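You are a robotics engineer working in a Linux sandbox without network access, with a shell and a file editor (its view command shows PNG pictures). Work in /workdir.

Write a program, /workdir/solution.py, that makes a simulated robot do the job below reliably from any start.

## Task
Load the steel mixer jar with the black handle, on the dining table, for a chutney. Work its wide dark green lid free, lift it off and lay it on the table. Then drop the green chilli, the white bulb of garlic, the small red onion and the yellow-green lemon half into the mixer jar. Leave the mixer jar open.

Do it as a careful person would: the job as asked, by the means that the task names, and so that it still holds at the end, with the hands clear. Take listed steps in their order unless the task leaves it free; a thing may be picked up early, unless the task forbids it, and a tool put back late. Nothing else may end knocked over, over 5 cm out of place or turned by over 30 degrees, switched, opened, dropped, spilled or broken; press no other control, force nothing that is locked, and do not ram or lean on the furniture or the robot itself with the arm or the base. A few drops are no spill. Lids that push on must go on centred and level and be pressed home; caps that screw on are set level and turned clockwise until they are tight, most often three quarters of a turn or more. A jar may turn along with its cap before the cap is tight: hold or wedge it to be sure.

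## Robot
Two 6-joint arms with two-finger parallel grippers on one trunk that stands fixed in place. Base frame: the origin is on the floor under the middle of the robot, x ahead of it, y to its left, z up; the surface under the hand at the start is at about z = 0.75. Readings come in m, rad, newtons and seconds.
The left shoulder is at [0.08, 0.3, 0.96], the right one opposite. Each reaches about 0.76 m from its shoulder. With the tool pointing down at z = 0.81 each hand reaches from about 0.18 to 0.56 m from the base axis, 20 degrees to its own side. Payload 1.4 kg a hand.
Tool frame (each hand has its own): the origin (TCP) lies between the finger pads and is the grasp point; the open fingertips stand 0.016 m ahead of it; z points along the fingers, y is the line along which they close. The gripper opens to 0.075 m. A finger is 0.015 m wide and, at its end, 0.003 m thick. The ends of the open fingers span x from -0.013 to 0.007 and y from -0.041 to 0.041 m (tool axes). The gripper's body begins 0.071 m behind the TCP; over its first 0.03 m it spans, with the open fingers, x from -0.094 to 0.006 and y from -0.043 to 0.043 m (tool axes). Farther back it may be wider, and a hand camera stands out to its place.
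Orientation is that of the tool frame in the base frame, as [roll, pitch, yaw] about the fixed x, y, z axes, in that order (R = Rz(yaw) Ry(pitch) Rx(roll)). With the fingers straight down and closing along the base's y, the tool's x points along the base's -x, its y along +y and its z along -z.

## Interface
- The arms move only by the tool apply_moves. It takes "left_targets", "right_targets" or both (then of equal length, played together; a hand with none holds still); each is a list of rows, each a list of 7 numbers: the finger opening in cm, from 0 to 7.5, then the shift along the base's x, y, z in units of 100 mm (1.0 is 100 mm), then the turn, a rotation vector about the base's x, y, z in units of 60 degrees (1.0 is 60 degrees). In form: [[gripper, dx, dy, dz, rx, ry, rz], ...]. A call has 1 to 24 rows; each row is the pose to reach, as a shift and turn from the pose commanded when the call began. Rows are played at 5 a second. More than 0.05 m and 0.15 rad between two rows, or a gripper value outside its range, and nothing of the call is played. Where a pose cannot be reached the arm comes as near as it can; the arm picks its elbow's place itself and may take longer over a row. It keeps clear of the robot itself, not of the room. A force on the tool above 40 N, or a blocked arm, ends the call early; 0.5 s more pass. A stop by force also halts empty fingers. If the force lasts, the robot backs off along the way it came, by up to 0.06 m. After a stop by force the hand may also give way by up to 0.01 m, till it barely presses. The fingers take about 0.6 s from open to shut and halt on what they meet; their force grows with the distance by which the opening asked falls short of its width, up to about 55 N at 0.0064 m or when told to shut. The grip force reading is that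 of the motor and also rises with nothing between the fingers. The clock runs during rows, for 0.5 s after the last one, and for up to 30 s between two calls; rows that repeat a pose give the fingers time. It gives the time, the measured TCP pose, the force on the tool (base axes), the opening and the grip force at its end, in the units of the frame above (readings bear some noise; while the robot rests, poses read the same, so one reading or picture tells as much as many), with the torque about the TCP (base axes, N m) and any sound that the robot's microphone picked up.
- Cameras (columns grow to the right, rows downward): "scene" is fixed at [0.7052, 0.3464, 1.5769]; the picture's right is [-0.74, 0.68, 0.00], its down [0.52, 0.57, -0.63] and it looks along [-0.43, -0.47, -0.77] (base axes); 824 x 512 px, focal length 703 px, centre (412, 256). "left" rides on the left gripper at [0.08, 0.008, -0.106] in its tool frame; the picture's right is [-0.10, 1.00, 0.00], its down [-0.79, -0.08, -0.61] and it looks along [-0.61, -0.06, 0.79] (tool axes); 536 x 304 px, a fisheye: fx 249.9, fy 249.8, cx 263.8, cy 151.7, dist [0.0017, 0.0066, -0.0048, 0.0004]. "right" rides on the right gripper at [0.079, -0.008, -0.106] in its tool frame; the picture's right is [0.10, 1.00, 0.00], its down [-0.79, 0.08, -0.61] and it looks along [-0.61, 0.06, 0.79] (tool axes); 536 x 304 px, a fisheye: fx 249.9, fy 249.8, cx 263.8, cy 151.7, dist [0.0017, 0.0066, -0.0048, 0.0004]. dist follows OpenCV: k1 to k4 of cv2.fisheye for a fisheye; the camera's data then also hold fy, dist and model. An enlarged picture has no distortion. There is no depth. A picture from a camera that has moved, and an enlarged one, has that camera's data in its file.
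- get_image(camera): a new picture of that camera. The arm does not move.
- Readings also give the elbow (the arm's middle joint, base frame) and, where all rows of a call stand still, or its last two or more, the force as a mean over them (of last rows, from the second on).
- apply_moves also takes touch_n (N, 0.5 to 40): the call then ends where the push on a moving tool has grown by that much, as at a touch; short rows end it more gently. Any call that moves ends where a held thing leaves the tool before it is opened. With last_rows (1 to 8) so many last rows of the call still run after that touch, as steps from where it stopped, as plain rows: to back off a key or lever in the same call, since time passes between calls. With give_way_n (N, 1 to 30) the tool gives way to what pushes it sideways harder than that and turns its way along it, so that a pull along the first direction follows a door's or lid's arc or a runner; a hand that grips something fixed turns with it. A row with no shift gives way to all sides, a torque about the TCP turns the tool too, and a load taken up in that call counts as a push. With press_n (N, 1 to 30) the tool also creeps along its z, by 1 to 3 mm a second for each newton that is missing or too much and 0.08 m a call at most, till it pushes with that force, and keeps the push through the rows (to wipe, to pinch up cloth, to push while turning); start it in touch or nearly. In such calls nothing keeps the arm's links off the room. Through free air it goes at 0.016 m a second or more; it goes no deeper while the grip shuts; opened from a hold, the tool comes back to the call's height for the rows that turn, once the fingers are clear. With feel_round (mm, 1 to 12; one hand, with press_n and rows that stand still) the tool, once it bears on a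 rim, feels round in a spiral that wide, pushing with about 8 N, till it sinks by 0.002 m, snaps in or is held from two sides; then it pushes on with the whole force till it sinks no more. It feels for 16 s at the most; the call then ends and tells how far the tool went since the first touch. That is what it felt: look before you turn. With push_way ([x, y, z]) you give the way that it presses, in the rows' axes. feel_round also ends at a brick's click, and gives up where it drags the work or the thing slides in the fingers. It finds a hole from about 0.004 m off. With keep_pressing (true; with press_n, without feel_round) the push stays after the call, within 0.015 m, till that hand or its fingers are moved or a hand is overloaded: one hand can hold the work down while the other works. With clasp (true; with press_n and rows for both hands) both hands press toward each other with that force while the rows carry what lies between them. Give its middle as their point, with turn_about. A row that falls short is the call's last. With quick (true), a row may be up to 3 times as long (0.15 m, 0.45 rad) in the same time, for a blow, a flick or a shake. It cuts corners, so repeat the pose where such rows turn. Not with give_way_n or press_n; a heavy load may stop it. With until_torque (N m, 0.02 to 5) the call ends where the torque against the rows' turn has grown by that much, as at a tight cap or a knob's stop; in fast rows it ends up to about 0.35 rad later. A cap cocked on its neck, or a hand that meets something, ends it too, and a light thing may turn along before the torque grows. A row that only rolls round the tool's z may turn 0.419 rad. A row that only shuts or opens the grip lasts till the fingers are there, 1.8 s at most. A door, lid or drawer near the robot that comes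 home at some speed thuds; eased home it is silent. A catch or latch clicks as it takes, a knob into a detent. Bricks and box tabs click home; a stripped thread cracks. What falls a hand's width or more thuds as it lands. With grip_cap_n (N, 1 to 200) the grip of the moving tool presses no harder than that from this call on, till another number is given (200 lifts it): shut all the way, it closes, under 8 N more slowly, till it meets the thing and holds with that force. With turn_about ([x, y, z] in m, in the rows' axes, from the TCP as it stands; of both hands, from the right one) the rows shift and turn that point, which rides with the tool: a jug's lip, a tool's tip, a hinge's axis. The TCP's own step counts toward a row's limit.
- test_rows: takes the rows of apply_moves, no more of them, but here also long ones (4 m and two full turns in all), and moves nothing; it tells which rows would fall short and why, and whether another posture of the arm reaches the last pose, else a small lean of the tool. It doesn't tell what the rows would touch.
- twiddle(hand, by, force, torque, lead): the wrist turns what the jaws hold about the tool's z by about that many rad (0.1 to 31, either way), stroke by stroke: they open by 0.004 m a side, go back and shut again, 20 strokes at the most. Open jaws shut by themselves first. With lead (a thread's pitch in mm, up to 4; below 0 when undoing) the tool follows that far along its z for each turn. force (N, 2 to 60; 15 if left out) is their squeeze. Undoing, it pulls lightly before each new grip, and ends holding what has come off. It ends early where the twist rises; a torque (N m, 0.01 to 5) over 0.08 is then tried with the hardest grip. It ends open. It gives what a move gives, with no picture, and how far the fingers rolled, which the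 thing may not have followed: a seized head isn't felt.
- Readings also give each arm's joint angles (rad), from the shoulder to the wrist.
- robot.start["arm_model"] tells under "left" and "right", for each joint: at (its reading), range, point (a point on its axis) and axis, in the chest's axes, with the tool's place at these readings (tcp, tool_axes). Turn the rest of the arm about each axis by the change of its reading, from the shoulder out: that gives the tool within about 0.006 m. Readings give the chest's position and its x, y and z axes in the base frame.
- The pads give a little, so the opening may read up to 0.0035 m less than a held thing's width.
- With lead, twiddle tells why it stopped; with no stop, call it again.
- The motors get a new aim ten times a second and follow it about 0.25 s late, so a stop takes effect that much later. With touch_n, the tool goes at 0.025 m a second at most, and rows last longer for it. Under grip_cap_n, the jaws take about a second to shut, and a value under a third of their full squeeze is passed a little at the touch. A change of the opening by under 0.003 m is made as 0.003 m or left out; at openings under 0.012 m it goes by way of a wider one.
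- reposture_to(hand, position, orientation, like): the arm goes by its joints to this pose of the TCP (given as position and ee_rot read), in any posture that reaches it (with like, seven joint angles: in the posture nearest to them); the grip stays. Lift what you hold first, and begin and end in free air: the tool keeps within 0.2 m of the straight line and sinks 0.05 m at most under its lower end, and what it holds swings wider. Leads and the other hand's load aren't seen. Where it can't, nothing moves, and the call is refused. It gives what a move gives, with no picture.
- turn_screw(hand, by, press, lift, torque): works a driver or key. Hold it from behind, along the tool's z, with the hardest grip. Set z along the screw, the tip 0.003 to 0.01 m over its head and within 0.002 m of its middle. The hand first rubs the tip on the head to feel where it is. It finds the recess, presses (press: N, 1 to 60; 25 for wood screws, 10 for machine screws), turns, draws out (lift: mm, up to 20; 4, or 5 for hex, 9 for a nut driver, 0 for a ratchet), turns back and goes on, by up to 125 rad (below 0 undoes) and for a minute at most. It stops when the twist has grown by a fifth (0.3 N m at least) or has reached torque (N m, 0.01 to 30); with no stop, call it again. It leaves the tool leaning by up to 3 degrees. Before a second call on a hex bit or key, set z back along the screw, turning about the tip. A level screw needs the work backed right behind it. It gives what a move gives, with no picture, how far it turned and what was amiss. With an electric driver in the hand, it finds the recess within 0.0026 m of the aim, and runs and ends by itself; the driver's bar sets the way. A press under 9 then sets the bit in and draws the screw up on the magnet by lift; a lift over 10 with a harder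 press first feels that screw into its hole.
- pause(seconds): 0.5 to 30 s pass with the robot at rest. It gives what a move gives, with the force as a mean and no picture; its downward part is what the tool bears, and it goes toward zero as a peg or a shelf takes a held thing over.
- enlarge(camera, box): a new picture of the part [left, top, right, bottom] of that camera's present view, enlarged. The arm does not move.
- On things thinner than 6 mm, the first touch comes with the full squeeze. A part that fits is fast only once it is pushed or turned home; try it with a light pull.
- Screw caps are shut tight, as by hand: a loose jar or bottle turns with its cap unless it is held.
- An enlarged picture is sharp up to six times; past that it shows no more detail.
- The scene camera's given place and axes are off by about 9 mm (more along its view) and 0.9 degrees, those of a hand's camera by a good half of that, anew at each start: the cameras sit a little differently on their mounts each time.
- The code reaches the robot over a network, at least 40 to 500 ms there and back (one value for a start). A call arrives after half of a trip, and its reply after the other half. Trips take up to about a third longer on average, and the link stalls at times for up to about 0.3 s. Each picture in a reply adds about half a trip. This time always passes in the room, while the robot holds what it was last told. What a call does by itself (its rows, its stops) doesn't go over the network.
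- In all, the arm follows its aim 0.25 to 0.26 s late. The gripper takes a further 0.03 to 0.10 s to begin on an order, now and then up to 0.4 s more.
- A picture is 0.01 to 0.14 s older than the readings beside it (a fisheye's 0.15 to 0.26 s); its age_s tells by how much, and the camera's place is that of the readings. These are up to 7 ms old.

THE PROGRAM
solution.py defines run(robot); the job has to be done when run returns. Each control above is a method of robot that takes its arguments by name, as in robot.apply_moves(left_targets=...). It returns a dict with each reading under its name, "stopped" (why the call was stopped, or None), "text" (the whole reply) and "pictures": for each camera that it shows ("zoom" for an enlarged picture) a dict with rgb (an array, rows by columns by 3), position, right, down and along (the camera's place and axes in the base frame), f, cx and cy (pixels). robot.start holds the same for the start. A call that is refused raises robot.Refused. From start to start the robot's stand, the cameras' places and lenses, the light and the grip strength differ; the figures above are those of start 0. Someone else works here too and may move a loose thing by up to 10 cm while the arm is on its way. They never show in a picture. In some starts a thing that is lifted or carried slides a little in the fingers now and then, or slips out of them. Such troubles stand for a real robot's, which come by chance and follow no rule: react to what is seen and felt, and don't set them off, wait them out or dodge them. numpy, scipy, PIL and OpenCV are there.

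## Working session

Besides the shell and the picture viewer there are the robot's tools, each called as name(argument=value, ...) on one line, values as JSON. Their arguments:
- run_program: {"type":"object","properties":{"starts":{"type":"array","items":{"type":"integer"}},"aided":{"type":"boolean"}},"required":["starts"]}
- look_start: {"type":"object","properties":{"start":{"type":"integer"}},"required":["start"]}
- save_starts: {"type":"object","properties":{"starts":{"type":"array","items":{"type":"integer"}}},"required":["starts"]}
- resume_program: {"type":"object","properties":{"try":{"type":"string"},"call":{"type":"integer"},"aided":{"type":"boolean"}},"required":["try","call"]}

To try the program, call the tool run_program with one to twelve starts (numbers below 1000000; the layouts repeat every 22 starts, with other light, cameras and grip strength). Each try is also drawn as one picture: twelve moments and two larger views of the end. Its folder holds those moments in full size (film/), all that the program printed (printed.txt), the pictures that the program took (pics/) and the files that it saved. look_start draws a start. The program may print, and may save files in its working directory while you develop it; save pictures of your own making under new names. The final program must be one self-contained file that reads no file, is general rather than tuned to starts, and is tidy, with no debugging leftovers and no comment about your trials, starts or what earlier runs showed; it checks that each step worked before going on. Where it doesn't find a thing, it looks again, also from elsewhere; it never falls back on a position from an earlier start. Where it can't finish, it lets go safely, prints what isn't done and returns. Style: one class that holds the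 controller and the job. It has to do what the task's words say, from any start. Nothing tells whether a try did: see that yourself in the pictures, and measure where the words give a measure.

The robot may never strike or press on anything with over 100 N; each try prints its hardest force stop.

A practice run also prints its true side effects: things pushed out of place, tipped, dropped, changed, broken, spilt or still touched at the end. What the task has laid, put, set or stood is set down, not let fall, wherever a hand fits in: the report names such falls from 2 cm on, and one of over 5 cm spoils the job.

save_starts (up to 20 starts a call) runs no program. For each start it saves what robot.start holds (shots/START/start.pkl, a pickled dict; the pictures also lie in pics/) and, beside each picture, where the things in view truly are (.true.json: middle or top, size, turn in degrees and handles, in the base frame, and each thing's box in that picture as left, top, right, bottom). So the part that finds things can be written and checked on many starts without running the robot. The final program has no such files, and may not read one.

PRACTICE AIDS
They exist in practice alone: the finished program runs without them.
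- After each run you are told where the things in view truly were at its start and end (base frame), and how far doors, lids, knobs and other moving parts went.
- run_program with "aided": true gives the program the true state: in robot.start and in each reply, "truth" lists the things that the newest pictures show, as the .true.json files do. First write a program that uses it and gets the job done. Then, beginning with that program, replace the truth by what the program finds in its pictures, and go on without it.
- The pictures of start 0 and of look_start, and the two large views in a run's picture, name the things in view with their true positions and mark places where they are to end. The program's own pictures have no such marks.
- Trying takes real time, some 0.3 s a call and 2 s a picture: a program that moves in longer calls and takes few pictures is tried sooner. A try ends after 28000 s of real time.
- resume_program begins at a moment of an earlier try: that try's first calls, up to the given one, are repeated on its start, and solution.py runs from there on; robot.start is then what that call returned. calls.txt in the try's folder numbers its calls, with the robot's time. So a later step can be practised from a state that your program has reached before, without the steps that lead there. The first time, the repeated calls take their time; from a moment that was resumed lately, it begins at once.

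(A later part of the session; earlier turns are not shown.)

```bash
cd /workdir; ls; ls dev src; wc -l src/*; cat src/00_head.py src/10_arms.py
```

```text
dev
pics
runs
shots
solution.py
src
start0
dev:
__pycache__
base.py
build.py
colstat.py
devlog.py
e1.py
e10.py
e11.py
e2.py
e3.py
e4.py
e5.py
e6.py
e7.py
e8.py
e9.py
ed.py
geo.py
kin.py
m0.png
m1.png
m2.png
m3.png
mont.py
mv.sh
offline.py
showlog.py
t_cal.py
t_cal2.py
t_col.py
t_fit.py
t_food.py
t_fp.py
t_fp2.py
t_fp3.py
t_g.py
t_g2.py
t_jar.py
t_m2.py
t_m3.py
t_map.py
t_mouth.py
t_reach.py
t_tip.py
t_tip2.py
t_view.py
t_wood.py
t_wrist.py
tips.py
tl.py

src:
00_head.py
10_arms.py
20_vision.py
30_job.py
   90 src/00_head.py
  229 src/10_arms.py
  342 src/20_vision.py
  374 src/30_job.py
 1035 total
"""Open the mixer jar, lay its lid on the table and drop the four chutney ingredients in."""
from types import SimpleNamespace

import cv2
import numpy as np
from scipy.sparse.csgraph import shortest_path
from scipy.spatial.transform import Rotation

UP = np.array([0.0, 0.0, 1.0])
LEVEL = np.array([1.0, 1.0, 0.0])
TABLE = 0.75
CELL = 0.01
GRID = np.stack(np.broadcast_arrays(*np.ogrid[0.1:1.0:CELL, -0.6:0.6:CELL], TABLE), axis=-1)

# The arms, in metres.
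HANDS = {"left": 1, "right": -1}
OTHER = {"left": "right", "right": "left"}
SHOULDER = np.array([0.06, 0.3, 0.96])
UPPER_ARM, FOREARM, WRIST_LINK = 0.264, 0.252, 0.074
WRIST = np.array([-0.043, 0.0, -0.167])
MOTOR_OUT, MOTOR_RADIUS = 0.072, 0.048
WIDE, TIP = 0.075, 0.016

# A finger's outline in the tool's axes, with y counted outward from its inner face.
FINGER = np.array([
    (-0.07, 0, -0.066), (-0.039, 0, -0.03), (-0.0244, 0, -0.01), (-0.0138, 0, 0.005), (-0.005, 0, 0.016),
    (0.005, 0, 0.0165), (0.007, 0.003, 0.016), (0.007, 0.0042, 0.008), (0.007, 0.0055, 0), (0.007, 0.0075, -0.01),
    (0.007, 0.0157, -0.03), (0.007, 0.024, -0.05), (0.007, 0.024, -0.07)])
# Balls (x, y, z, radius) that cover a finger, and the gripper's body, camera and wrist.
FINGER_BALLS = [(0, 0.002, 0.012, 0.004), (-0.005, 0.002, -0.003, 0.007), (0.002, 0.007, -0.022, 0.006),
                (-0.026, 0.003, -0.022, 0.007), (0, 0.016, -0.05, 0.009), (-0.048, 0.006, -0.05, 0.01)]
BODY_BALLS = [(-0.075, -0.03, -0.088, 0.02), (-0.075, 0.03, -0.088, 0.02), (-0.015, -0.035, -0.09, 0.022),
              (-0.015, 0.035, -0.09, 0.022), (-0.043, 0, -0.12, 0.04), (-0.043, 0, -0.175, 0.055),
              (-0.043, 0, -0.24, 0.05), (0.035, 0, -0.12, 0.015), (0.082, 0, -0.112, 0.024)]

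# The jar and its lid: radii, and heights over the table.
FOOT_RADIUS, FOOT_LOW, FOOT_HIGH = 0.0485, 0.006, 0.031
RIM_RADIUS, RIM_HIGH = 0.0635, 0.168
HANDLE_OUT, HANDLE_RADIUS, HANDLE_LOW, HANDLE_GRIP, HANDLE_HIGH = 0.109, 0.009, 0.060, 0.095, 0.152
LID_RADIUS, LID_SKIRT, LID_HIGH = 0.0693, 0.011, 0.171
# These heights count from the lid's upper edge.
KNOB_RADIUS, KNOB_LOW, KNOB_HIGH, LID_DEPTH = 0.0156, 0.003, 0.021, 0.02

KNOB_TILT = 0.78
# How far the soft joints let a hand drift outward as it presses down.
CREEP = 0.004

# The ingredients in the order of loading: the radius of the outline and the height of its middle.
FOODS = {
    "chilli": SimpleNamespace(radius=0.034, middle=0.005),
    "garlic": SimpleNamespace(radius=0.021, middle=0.017),
    "onion": SimpleNamespace(radius=0.025, middle=0.022),
    "lemon": SimpleNamespace(radius=0.019, middle=0.004),
}
# For all that is gripped: the opening beforehand, the least and most opening of a hold, and the squeeze in newtons.
GRIPS = {
    "handle": SimpleNamespace(opening=0.06, least=0.012, most=0.026, squeeze=200),
    "lid": SimpleNamespace(opening=WIDE, least=0.025, most=0.036, squeeze=200),
    "chilli": SimpleNamespace(opening=0.05, least=0.0025, most=0.02, squeeze=12),
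    "garlic": SimpleNamespace(opening=WIDE, least=0.024, most=0.054, squeeze=15),
    "onion": SimpleNamespace(opening=WIDE, least=0.034, most=0.066, squeeze=15),
    "lemon": SimpleNamespace(opening=WIDE, least=0.014, most=0.048, squeeze=12),
}


class ChutneyLoader:
    """Controller and job: one hand steadies the jar while the other takes its lid off, then both load it."""

    class Setback(Exception):
        """A step did not work out."""

    def __init__(self, robot):
        self.robot = robot
        self.readings = dict(robot.start)
        self.random = np.random.default_rng(0)
        self.opening = dict.fromkeys(HANDS, WIDE)
        self.held = dict.fromkeys(HANDS)
        self.way_out = dict.fromkeys(HANDS)
        self.table = dict.fromkeys(HANDS, TABLE)
        self.mount = {}
        self.wood = {}
        self.jar = None
        self.lid = None
        self.food = {}
        self.decoys = []
        self.spare = np.zeros(GRID.shape[:2])
        self.tabletop = None
        self.setbacks = 0
        self.done = set()

    # ------------------------------------------------------------------ geometry of the arms

    def pose(self, hand):
        turn = Rotation.from_euler("xyz", self.readings[f"{hand}_ee_rot"]).as_matrix()
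        return np.array(self.readings[f"{hand}_position"]), turn

    def width(self, hand):
        return self.readings[f"{hand}_gripper_width"]

    @staticmethod
    def toward(heading):
        return np.stack([np.cos(heading), np.sin(heading), 0 * heading], axis=-1)

    @staticmethod
    def span(one, other):
        """The level distance between points."""
        return np.linalg.norm((one - other)[..., :2], axis=-1)

    @staticmethod
    def wrapped(angle, period=2 * np.pi):
        return (angle + period / 2) % period - period / 2

    @staticmethod
    def leaning(heading, tilt):
        """Tool axes with the fingers tilted up from straight down toward a heading, closing level."""
        angles = np.stack(np.broadcast_arrays(-tilt, heading), axis=-1)
        return Rotation.from_euler("yz", angles).as_matrix() * [-1, 1, -1]

    @staticmethod
    def bearing(hand, point):
        return np.arctan2(point[..., 1] - HANDS[hand] * SHOULDER[1], point[..., 0] - SHOULDER[0])

    @staticmethod
    def reach(hand, positions, turns):
        """How many radians the joints keep from their limits at these tool poses."""
        wrist = positions + turns @ WRIST - SHOULDER * [1, HANDS[hand], 1]
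        out = wrist * LEVEL / np.linalg.norm(wrist * LEVEL, axis=-1, keepdims=True)
        side = np.cross(UP, out)
        lean = (turns[..., 2] * side).sum(axis=-1)
        link = turns[..., 2] - lean[..., None] * side
        link /= np.linalg.norm(link, axis=-1, keepdims=True)
        span = wrist - WRIST_LINK * link - 0.02 * out
        stretch = ((span ** 2).sum(axis=-1) - UPPER_ARM ** 2 - FOREARM ** 2) / (2 * UPPER_ARM * FOREARM)
        bend = np.arccos(np.clip(stretch, -1, 1))
        slope = np.arctan2(span[..., 2], (span * out).sum(axis=-1))
        slope -= np.arctan2(UPPER_ARM * np.sin(bend), FOREARM + UPPER_ARM * np.cos(bend))
        pitch = slope - np.arctan2(link[..., 2], (link * out).sum(axis=-1)) - 0.24
        roll = np.arccos(np.clip((turns[..., 0] * np.cross(side, link)).sum(axis=-1), -1, 1))
        return np.min([(bend - 0.3) / 2, 2.8 - bend, 1.535 - abs(pitch), 2.05 - roll, 0.9 - abs(lean)], axis=0)

    def balls(self, hand, positions, turns, opening):
        """Middles and radii of balls that cover a hand, its wrist motor and what it holds at these tool poses."""
        balls = [(x, side * (opening / 2 + y), z, r) for x, y, z, r in FINGER_BALLS for side in (-1, 1)] + BODY_BALLS
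        if self.held[hand] in FOODS:
            balls.append((0, 0, TIP - FOODS[self.held[hand]].middle, FOODS[self.held[hand]].radius))
        elif self.held[hand] == "lid":
            edge = 0.06 * self.toward(np.arange(12) * np.pi / 6) - 0.03 * UP
            balls += [(*point, 0.012) for point in edge @ self.leaning(0.0, KNOB_TILT)]
        balls = np.array(balls)
        middles = positions[..., None, :] + balls[:, :3] @ np.swapaxes(turns, -1, -2)
        wrist = positions + turns @ WRIST
        motor = wrist + MOTOR_OUT * np.cross(turns[..., 2], self.toward(self.bearing(hand, wrist) + np.pi / 2))
        return np.concatenate([middles, motor[..., None, :]], axis=-2), np.append(balls[:, 3], MOTOR_RADIUS)

    def posts(self, hand, ignore):
        """What a hand must keep off, as upright cylinders (x, y, bottom, top, radius)."""
        posts = [(-0.14, y, 0, 0.88, 0.25) for y in (-0.3, -0.1, 0.1, 0.3)] + [(0, 0, 0, 1.6, 0.07)]
        other = OTHER[hand]
        for (x, y, z), radius in zip(*self.balls(other, *self.pose(other), self.width(other))):
            posts.append((x, y, z - radius, z + radius, radius))
        if self.jar:
            for share in (0.4, 0.7, 1.0):
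                radius = FOOT_RADIUS + share * (RIM_RADIUS - FOOT_RADIUS)
                posts.append((*self.jar.foot[:2], TABLE + (share - 0.4) * RIM_HIGH, TABLE + RIM_HIGH, radius))
            if ignore != "handle" and self.jar.heading is not None:
                for out, low in ((HANDLE_OUT, HANDLE_LOW), (0.09, 0.14), (0.075, 0.14)):
                    x, y, _ = self.jar.foot + out * self.toward(self.jar.heading)
                    posts.append((x, y, TABLE + low, TABLE + HANDLE_HIGH + HANDLE_RADIUS, HANDLE_RADIUS))
        if self.lid is not None and "lid" not in self.held.values():
            x, y, z = self.lid
            posts += [(x, y, z - LID_SKIRT, z + KNOB_LOW, LID_RADIUS), (x, y, z, z + KNOB_HIGH, KNOB_RADIUS)]
        for name, sighting in self.food.items():
            if name != ignore:
                top = TABLE + max(2 * FOODS[name].middle, 0.02)
                posts.append((*sighting.place[:2], TABLE, top, FOODS[name].radius))
        return np.array(posts)

    def room(self, hand, positions, turns, opening, ignore=None):
        """The least gap between a hand, with what it holds, and the things around it at these tool poses."""
        middles, radii = self.balls(hand, positions, turns, opening)
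        gaps = []
        for x, y, bottom, top, radius in self.posts(hand, ignore):
            aside = np.hypot(middles[..., 0] - x, middles[..., 1] - y) - radius
            over = np.maximum(middles[..., 2] - top, bottom - middles[..., 2])
            gap = np.hypot(aside.clip(0), over.clip(0)) + np.maximum(aside, over).clip(max=0)
            gaps.append((gap - radii).min(axis=-1))
        return np.min(gaps, axis=0)

    def drawback(self, hand, positions, turns, opening, ignore=None, gap=0.035):
        """A cost that grows as tool poses come nearer than a gap to things, or near the limits of the reach."""
        room, reach = self.room(hand, positions, turns, opening, ignore), self.reach(hand, positions, turns)
        return (((gap - room).clip(0) / 0.01) ** 2 + ((0.2 - reach).clip(0) / 0.1) ** 2
                + 100 * (room < 0.002) + 300 * (reach < 0.05))

    @staticmethod
    def between(start, end, shares):
        """Poses at these shares of the straight way from one pose to another."""
        swing = Rotation.from_matrix(end[1] @ start[1].T).as_rotvec()
        return (start[0] + np.outer(shares, end[0] - start[0]),
                Rotation.from_rotvec(np.outer(shares, swing)).as_matrix() @ start[1])

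    @staticmethod
    def apart(start, end):
        """Distance and angle between two poses."""
        return np.linalg.norm(end[0] - start[0]), Rotation.from_matrix(end[1] @ start[1].T).magnitude()

    def route(self, hand, goal):
        """The poses by which a hand gets to a goal with the most ease and room."""
        nodes = [self.pose(hand), goal]
        tilts = [KNOB_TILT] if self.held[hand] == "lid" else [0.35, 0.7]
        for position, turn in nodes[:2]:
            bearing = self.bearing(hand, position)
            turns = [turn, *self.leaning(bearing, np.array(tilts))]
            for height in {max(position[2], level) for level in (0.88, 0.95, 1.0)}:
                for back in (0, 0.08):
                    via = position * LEVEL + height * UP - back * self.toward(bearing)
                    nodes += [(via, axes) for axes in turns if self.reach(hand, via, axes) > 0.1]
        pairs = np.triu_indices(len(nodes), 1)
        legs = [(nodes[i], nodes[j]) for i, j in zip(*pairs)]
        positions, turns = map(np.array, zip(*(self.between(*leg, np.linspace(0.03, 0.97, 16)) for leg in legs)))
        lengths = np.array([self.apart(*leg) for leg in legs]) @ [1, 0.1]
        costs = np.zeros((len(nodes), len(nodes)))
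        costs[pairs] = 0.04 + lengths * (1 + self.drawback(hand, positions, turns, self.width(hand)).mean(axis=1))
        previous = shortest_path(costs, directed=False, indices=1, return_predecessors=True)[1]
        way = [previous[0]]
        while way[-1] != 1:
            way.append(previous[way[-1]])
        return [nodes[index] for index in way]

    # ------------------------------------------------------------------ moving

    def play(self, steps, **options):
        """Play each hand's rows of shifts and turns; tells why they were stopped, if they were."""
        targets = {f"{hand}_targets": [[100 * self.opening[hand], *(10 * row[:3]), *(3 / np.pi * row[3:])]
                                       for row in np.asarray(rows, float)] for hand, rows in steps.items()}
        reply = self.robot.apply_moves(**targets, **options)
        self.readings.update({"heard": None, **reply})
        return reply["stopped"]

    def follow(self, hand, poses, step=0.03, **options):
        """Move through poses by straight legs, and come to rest at the last one."""
        path = [self.pose(hand)]
        for pose in poses:
            count = int(max(np.divide(self.apart(path[-1], pose), (step, 0.12)))) + 1
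            path += zip(*self.between(path[-1], pose, np.linspace(0, 1, count + 1)[1:]))
        path.append(path[-1])
        margins = self.reach(hand, *map(np.array, zip(*path)))
        if margins.min() < min(margins[0] - 0.02, 0):
            raise self.Setback(f"the {hand} hand's way leads out of its reach")
        for first in range(0, len(path) - 1, 24):
            origin, axes = path[first]
            rows = [[*(position - origin), *Rotation.from_matrix(turn @ axes.T).as_rotvec()]
                    for position, turn in path[first + 1:first + 25]]
            stopped = self.play({hand: rows}, **options)
            if stopped:
                raise self.Setback(f"the {hand} hand was stopped: {stopped}")

    def go(self, hand, position, turn, step=0.02):
        """Move straight through free air and take up what the soft joints fall short."""
        self.follow(hand, [(position, turn)], step)
        if np.linalg.norm(position - self.pose(hand)[0]) > 0.003:
            self.follow(hand, [(position, turn)], step)

    def travel(self, hand, position, turn):
        """Move to a pose round whatever is in the way."""
        self.withdraw(hand)
        if max(np.divide(self.apart(self.pose(hand), (position, turn)), (0.015, 0.08))) > 1:
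            self.follow(hand, self.route(hand, (position, turn)))
        if np.linalg.norm(position - self.pose(hand)[0]) > 0.04:
            raise self.Setback(f"the {hand} hand did not get where it was sent")

    def close_in(self, hand, target, turn, offsets, locate, tolerance):
        """Step up to a target by these offsets from it, locating it anew after each step."""
        self.travel(hand, target + offsets[0], turn)
        for step in range(1, len(offsets) + 2):
            expected, target = target, locate()
            if np.linalg.norm(target - expected) > 0.03:
                raise self.Setback("the target is not where it was")
            if step >= len(offsets) and np.linalg.norm(target + offsets[-1] - self.pose(hand)[0]) < tolerance:
                break
            self.way_out[hand] = (target + offsets[0], turn)
            self.go(hand, target + offsets[min(step, len(offsets) - 1)], turn)

    def withdraw(self, hand):
        """Back a hand out of a tight place by the way it came."""
        way_out, self.way_out[hand] = self.way_out[hand], None
        if way_out:
            self.follow(hand, [way_out], step=0.02)

    def park(self, hand):
        self.travel(hand, np.array([0.3, 0.33 * HANDS[hand], 0.95]), self.leaning(0.0, 0.1))

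    def touch_down(self, hand, force, depth):
        """Sink until the hand, or what it holds, rests on something, by this depth at the most."""
        start = self.pose(hand)[0][2]
        while start - self.pose(hand)[0][2] < depth:
            height = self.pose(hand)[0][2]
            self.play({hand: np.zeros((8, 6))}, press_n=force, push_way=[0, 0, -1])
            if height - self.pose(hand)[0][2] < 0.005:
                return
        raise self.Setback(f"the {hand} hand found nothing to rest on")

    def grip(self, hand, thing):
        self.opening[hand], self.held[hand] = 0.0, thing
        self.play({hand: np.zeros((4, 6))}, grip_cap_n=GRIPS[thing].squeeze)
        self.check_hold(hand)

    def holds(self, hand):
        thing = self.held[hand]
        return thing is not None and GRIPS[thing].least < self.width(hand) < GRIPS[thing].most

    def check_hold(self, hand):
        if not self.holds(hand):
            raise self.Setback(f"the {hand} hand has no hold of the {self.held[hand]}")

    def release(self, hand):
        self.opening[hand], self.held[hand] = min(WIDE, max(self.width(hand) + 0.028, 0.05)), None
        self.play({hand: np.zeros((2, 6))})
```

```bash
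cd /workdir; cat src/30_job.py
```

```text
    # ------------------------------------------------------------------ looking around

    def lookouts(self, hands=HANDS):
        """Views of the table: from the scene camera, then from hands that go where they see much of it."""
        free = [hand for hand in HANDS if self.held[hand] != "handle"]
        for hand in free:
            self.park(hand)
        yield self.look("scene")
        for hand in (hand for hand in hands if hand in free):
            side = HANDS[hand]
            for x, y, z, heading, tilt in ((0.28, 0.16, 0.97, 0.35, 0.0), (0.42, 0.19, 0.99, 0.2, 0.35)):
                self.travel(hand, np.array([x, side * y, z]), self.leaning(-side * heading, tilt))
                yield self.look(hand)
            self.park(hand)

    def least_tilt(self, hand, position, least=0.35):
        """The tool axes nearest to upright, but leaning outward, with which a hand reaches a position."""
        turns = self.leaning(self.bearing(hand, position), np.linspace(least, 1.05, 15))
        return turns[np.argmax(self.reach(hand, position, turns).clip(max=0.15))]

    def face_jar(self, hand, tilt):
        """A view of the whole jar and the table around it."""
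        position = self.jar.foot * LEVEL + 0.97 * UP - 0.14 * self.toward(self.bearing(hand, self.jar.foot))
        self.park(OTHER[hand])
        self.travel(hand, position, self.least_tilt(hand, position, tilt))
        return self.look(hand)

    def survey(self):
        """Note the closed jar, the bare parts of the table and the food."""
        views = [self.look(hand, self.robot.start["pictures"][hand]) for hand in HANDS]
        for view in self.lookouts(["right"]):
            views.append(view)
            self.note_closed_jar(view)
        views += self.search_handle()
        self.map_table(views)
        for name in FOODS:
            sightings = [sighting for view in views for sighting in self.find_food(view, name)]
            support = [sum(other.score for other in sightings if self.span(other.place, one.place) < 0.05)
                       - one.distance for one in sightings]
            if sightings:
                self.food[name] = sightings[np.argmax(support)]

    def note_closed_jar(self, view):
        lid = self.find_lid(view, TABLE + LID_HIGH)
        if lid:
            self.lid = lid.place
            self.jar = SimpleNamespace(foot=lid.place * LEVEL + TABLE * UP, heading=None)
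        return lid

    def search_handle(self):
        """Find the closed jar with the heading of its handle, and give the views that it took."""
        if not any(self.note_closed_jar(view) for view in self.lookouts()):
            raise self.Setback("the mixer jar is nowhere to be seen")
        views = []
        for camera in (*HANDS, "scene"):
            views.append(self.face_jar(camera, self.random.uniform(0.5, 0.7)) if camera in HANDS else self.look(camera))
            self.note_closed_jar(views[-1])
            jar = self.find_jar(views[-1], self.jar.foot)
            if jar:
                self.jar = jar
                return views
        raise self.Setback("the jar's handle is nowhere to be seen")

    def search_lid(self):
        """Find the lid anew, be it on the jar or on the table."""
        self.lid = None
        for view in self.lookouts():
            lids = [self.find_lid(view, TABLE + height) for height in (LID_HIGH, LID_DEPTH)]
            on_jar = lids[0] and self.span(lids[0].place, self.jar.foot) < RIM_RADIUS
            lid = max(filter(None, lids[0 if on_jar else 1:]), key=lambda lid: lid.score, default=None)
            if lid:
                self.lid = lid.place
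                return
        raise self.Setback("the lid is nowhere to be seen")

    def search_mouth(self):
        """Find the open jar anew."""
        for view in self.lookouts():
            mouth = self.find_mouth(view, self.jar.foot * LEVEL + (TABLE + RIM_HIGH) * UP)
            if mouth is not None:
                self.jar.foot = mouth - RIM_HIGH * UP
                return

    def spot_food(self, view, name):
        """Note a food if a view shows it plainly, at a place where a close look has not failed before."""
        needed = 0.6 if name in self.done else 0.35
        for sighting in self.find_food(view, name):
            if sighting.score > needed and all(self.span(sighting.place, decoy) > 0.03 for decoy in self.decoys):
                self.food[name] = sighting
                return True
        return False

    def locate_handle(self, hand):
        jar = self.find_jar(self.look(hand), self.jar.foot, self.jar.heading)
        if not jar:
            self.jar.heading = None
            raise self.Setback("the jar's handle is not where it was")
        self.jar, self.lid = jar, jar.foot + LID_HIGH * UP
        return jar.grip

    def locate_knob(self, hand):
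        lid = self.find_lid(self.look(hand), self.lid[2])
        self.lid = lid and lid.place
        if not lid:
            raise self.Setback("the lid is not where it was")
        return lid.place + KNOB_HIGH * UP

    def locate_food(self, hand, name):
        last = self.food.pop(name)
        sighting = max(self.find_food(self.look(hand), name), default=None,
                       key=lambda one: one.score - 5 * self.span(one.place, last.place))
        if not sighting or sighting.score < 2 * self.span(sighting.place, last.place):
            if not self.way_out[hand]:
                self.decoys.append(last.place)
            raise self.Setback(f"the {name} is not where it was")
        self.food[name] = sighting
        if sighting.heading is not None and abs(self.wrapped(sighting.heading - last.heading, np.pi)) > 0.3:
            raise self.Setback(f"the {name} does not lie as it did")
        return sighting.place

    def locate_mouth(self, hand):
        self.check_hold(hand)
        mouth = self.find_mouth(self.look(hand), self.jar.foot + RIM_HIGH * UP)
        if mouth is None:
            self.search_mouth()
            raise self.Setback("the jar's mouth is not where it was")
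        self.jar.foot = mouth - RIM_HIGH * UP
        return mouth

    # ------------------------------------------------------------------ opening the jar

    def hold_jar(self):
        """Grip the jar's handle, square to it, with the hand that has the most room there."""
        if self.jar.heading is None:
            self.search_handle()
        swerves, tilts = (grid.ravel() for grid in np.meshgrid(np.linspace(-0.9, 0.9, 19), (0.75, 0.85)))
        ways = self.toward(self.jar.heading + np.pi + swerves)
        turns = self.leaning(self.jar.heading + np.pi + swerves, tilts)
        opening = GRIPS["handle"].opening
        costs = {hand: 5 * abs(swerves) - tilts + sum(
            self.drawback(hand, self.jar.grip + offset, turns, opening, "handle", 0.02)
            for offset in (0 * ways, 0.04 * UP - 0.11 * ways)) for hand in HANDS}
        hand = min(HANDS, key=lambda hand: costs[hand].min())
        way, turn = ways[costs[hand].argmin()], turns[costs[hand].argmin()]
        self.park(OTHER[hand])
        self.opening[hand] = opening
        offsets = [0.04 * UP - 0.11 * way, -0.045 * way, 0.003 * way]
        self.close_in(hand, self.jar.grip, turn, offsets, lambda: self.locate_handle(hand), 0.004)
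        self.grip(hand, "handle")
        return hand

    def take_knob(self, hand):
        way, turn = self.toward(self.bearing(hand, self.lid)), self.least_tilt(hand, self.lid + 0.04 * UP, KNOB_TILT)
        self.opening[hand] = GRIPS["lid"].opening
        offsets = [0.05 * UP - 0.08 * way, 0.022 * UP - 0.04 * way, -0.002 * UP - 0.005 * way]
        self.close_in(hand, self.lid + KNOB_HIGH * UP, turn, offsets, lambda: self.locate_knob(hand), 0.004)
        self.grip(hand, "lid")

    def work_lid_free(self, holder, lifter):
        """Draw the knob up and the handle down in small steps, keeping the jar in its place, till the lid gives.

        The soft arm pulls by being sent well above the knob; its wrist tilts up along with that to stay in reach.
        """
        rest = {hand: self.pose(hand) for hand in HANDS}
        way = self.toward(self.bearing(lifter, rest[lifter][0]))
        drift = dict.fromkeys(HANDS, np.zeros(3))
        strain = dict.fromkeys(HANDS, np.zeros(6))
        for _ in range(30):
            rise = 0.01 if drift[lifter][2] < 0.018 else 0.004
            press = np.clip(0.004 + 0.7 * drift[holder][2], 0, 0.012)
            steps = {lifter: np.append(rise * UP - 0.6 * drift[lifter] * LEVEL, 2.3 * rise * np.cross(way, UP)),
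                     holder: np.append(-press * UP - 0.6 * drift[holder] * LEVEL, np.zeros(3))}
            strain = {hand: strain[hand] + steps[hand] for hand in HANDS}
            stopped = self.play({hand: [steps[hand]] for hand in HANDS})
            drift = {hand: self.pose(hand)[0] - rest[hand][0] for hand in HANDS}
            free = "pop" in str(self.readings["heard"]) or drift[lifter][2] - drift[holder][2] > 0.065
            if free or stopped or not all(map(self.holds, HANDS)):
                break
        print("pull", _, self.readings["heard"], stopped, *((strain[h][:3] * 1000).round() for h in HANDS), *((drift[h] * 1000).round() for h in HANDS))
        free = free and all(map(self.holds, HANDS))
        if not stopped:
            shares = np.linspace(0, 1, 9 if not free else 5)[1:]
            self.play({hand: np.outer(shares, -strain[hand]) for hand in ([holder] if free else HANDS)})
        if stopped or not free:
            for hand in filter(self.holds, HANDS):
                self.follow(hand, [rest[hand]])
        if not free:
            self.release(lifter)
            raise self.Setback("the lid did not come free")
        self.way_out[lifter] = (rest[lifter][0] + 0.05 * UP - 0.025 * way, rest[lifter][1])

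    def free_spot(self, hand):
        """A bare spot on the table, with space to spare for the lid, that a hand gets to with ease."""
        wide = self.spare > 0.5 * self.spare.max()
        spots, spare = GRID[wide], self.spare[wide] - LID_RADIUS
        turns = self.leaning(self.bearing(hand, spots), KNOB_TILT)
        cost = ((0.05 - spare).clip(0) / 0.01) ** 2 + ((self.span(spots, self.jar.foot) - 0.15).clip(0) / 0.04) ** 2
        cost += sum(self.drawback(hand, spots + height * UP, turns, self.width(hand), gap=0.04)
                    for height in (0.04, 0.12))
        return spots[np.argmin(cost)]

    def set_down(self, hand):
        """Lay what a hand holds on a bare spot of the table, and tell where."""
        self.withdraw(hand)
        spot = self.free_spot(hand)
        turn = self.leaning(self.bearing(hand, spot), KNOB_TILT)
        self.travel(hand, spot + 0.06 * UP, turn)
        self.check_hold(hand)
        self.way_out[hand] = (spot + 0.09 * UP - 0.08 * turn[:, 2] * LEVEL, turn)
        self.touch_down(hand, 2.0, 0.08)
        self.release(hand)
        self.withdraw(hand)
        return spot

    def remove_lid(self):
        """Take the lid off, steadying the jar by its handle, and lay it on the table."""
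        if "lid" not in self.held.values():
            if self.lid is None:
                self.search_lid()
            on_jar = self.lid[2] > TABLE + RIM_HIGH / 2
            holder = self.hand_with("handle") or on_jar and self.hold_jar()
            lifter = OTHER[holder] if holder else "left" if self.lid[1] > 0 else "right"
            self.take_knob(lifter)
            if on_jar:
                self.work_lid_free(holder, lifter)
        lifter, self.lid = self.hand_with("lid"), None
        self.lid = self.set_down(lifter) + LID_DEPTH * UP
        self.locate_knob(lifter)

    def let_go_of_jar(self):
        hand = self.hand_with("handle")
        if hand:
            self.release(hand)
            self.withdraw(hand)
            self.jar = self.find_jar(self.look(hand), self.jar.foot, self.jar.heading) or self.jar

    # ------------------------------------------------------------------ loading the jar

    def plan_grasp(self, name):
        """The hand and tool axes that take a food with the most room; setbacks make the choice vary."""
        place, heading = self.food[name].place, self.food[name].heading
        options = []
        for hand, side in HANDS.items():
            bearing = self.bearing(hand, place)
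            skews = np.zeros(19) if heading is None else np.tile([-0.3, 0, 0.3], 2)
            headings = bearing + np.linspace(-1.8, 1.8, 19) if heading is None else heading + np.repeat([0, np.pi], 3)
            for tilt in (0.0, 0.15, 0.35, 0.55):
                turns = self.leaning(headings + skews, tilt)
                cost = sum(self.drawback(hand, place - back * turns[..., 2], turns, GRIPS[name].opening, name, 0.025)
                           for back in (TIP - FOODS[name].middle, 0.06, 0.13))
                cost += 0.3 * abs(self.wrapped(headings - bearing)) + 5 * abs(skews) + 2 * tilt - 3 * side * place[1]
                cost += 0.3 * self.setbacks * self.random.random(len(cost))
                options.append((cost.min(), hand, turns[cost.argmin()]))
        return min(options, key=lambda option: option[0])[1:]

    def pick(self, name):
        """Set the fingertips on the table either side of a food, grip it and lift it."""
        hand, turn = self.plan_grasp(name)
        along = turn[:, 2]
        offset = -(TIP + FOODS[name].middle / along[2]) * along
        self.park(OTHER[hand])
        self.opening[hand] = GRIPS[name].opening
        creep = CREEP * self.toward(self.bearing(hand, self.food[name].place))
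        offsets = [-0.13 * along, -0.075 * along - creep, offset + 0.018 * UP - creep]
        self.close_in(hand, self.food[name].place, turn, offsets, lambda: self.locate_food(hand, name), 0.006)
        for last in (False, False, True):
            aim = self.pose(hand)[0]
            self.touch_down(hand, 3.5, 0.05)
            position, axes = self.pose(hand)
            level = (position + axes @ [0.005, 0, TIP])[2]
            if level > TABLE + 0.018:
                raise self.Setback(f"the fingers did not get down to the table beside the {name}")
            self.table[hand] = level
            miss = (self.locate_food(hand, name) + offset - position) * LEVEL
            print(name, "miss", (miss @ axes * 1000).round(), "moved", ((position - aim) @ axes * 1000).round(), "table", round(self.table[hand], 4))
            if last or np.linalg.norm(miss @ axes / [0.008, 0.01, 0.008]) < 1:
                break
            self.follow(hand, [(aim + 0.025 * UP, turn)])
            self.go(hand, aim + miss, turn)
        self.grip(hand, name)
        self.done.discard(name)
        self.decoys.clear()
        del self.food[name]
        self.way_out[hand] = (self.pose(hand)[0] - 0.08 * along, turn)
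        self.withdraw(hand)
        self.check_hold(hand)

    def drop(self, hand):
        """Let a food go in the jar's mouth."""
        mouth = self.jar.foot + RIM_HIGH * UP
        way, turn = self.toward(self.bearing(hand, mouth)), self.least_tilt(hand, mouth + 0.05 * UP)
        offsets = [0.065 * UP - 0.05 * way, 0.01 * UP]
        self.close_in(hand, mouth, turn, offsets, lambda: self.locate_mouth(hand), 0.012)
        self.check_hold(hand)
        self.release(hand)
        self.withdraw(hand)

    def load(self, name):
        """Bring a food into the jar, and see that it has not ended up beside it."""
        if not self.hand_with(name):
            if name not in self.food and not any(self.spot_food(view, name) for view in self.lookouts()):
                self.decoys.clear()
                if name in self.done:
                    return
                raise self.Setback(f"the {name} is nowhere to be seen")
            self.pick(name)
        hand = self.hand_with(name)
        try:
            self.drop(hand)
        finally:
            if not self.holds(hand) and self.span(self.pose(hand)[0], self.jar.foot) < 0.08:
                self.done.add(name)
        if self.spot_food(self.face_jar(hand, 0.35), name):
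            raise self.Setback(f"the {name} seems to lie beside the jar")

    # ------------------------------------------------------------------ the job

    def hand_with(self, thing):
        return next((hand for hand in HANDS if self.held[hand] == thing), None)

    def attempt(self, step, *arguments, tries=10):
        """Try a step till it works; after a setback, hands that hold nothing open and back away."""
        for self.setbacks in range(tries):
            try:
                for hand in HANDS:
                    if self.held[hand] and not self.holds(hand):
                        self.release(hand)
                    if not self.held[hand]:
                        self.withdraw(hand)
                step(*arguments)
                return True
            except (self.Setback, self.robot.Refused) as setback:
                print(f"Setback: {setback}.")
        return False

    def clear_hands(self):
        """Set down whatever is still held, and take both hands out of the way."""
        for hand in HANDS:
            if self.held[hand] not in (None, "handle"):
                self.set_down(hand)
        self.let_go_of_jar()
        for hand in HANDS:
            self.park(hand)

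    def check_table(self):
        """Look over the whole table for food that is still outside the jar."""
        for view in self.lookouts():
            for name in self.done & set(FOODS) - set(self.food):
                self.spot_food(view, name)

    def run(self):
        if self.attempt(self.survey) and self.attempt(self.remove_lid):
            self.done.add("lid")
            self.attempt(self.let_go_of_jar)
            for name in FOODS:
                if not self.attempt(self.load, name):
                    self.attempt(self.clear_hands)
            self.attempt(self.check_table)
            for name in FOODS:
                if name in self.done and name in self.food:
                    self.attempt(self.load, name)
        self.attempt(self.clear_hands)
        missing = [name for name in FOODS if name not in self.done]
        if "lid" not in self.done:
            print("Not done: the lid has not been laid on the table.")
        if missing:
            print(f"Not done: not in the jar: {', '.join(missing)}.")
        else:
            print("Done: the lid lies on the table and all four ingredients are in the open jar.")


def run(robot):
    ChutneyLoader(robot).run()
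```

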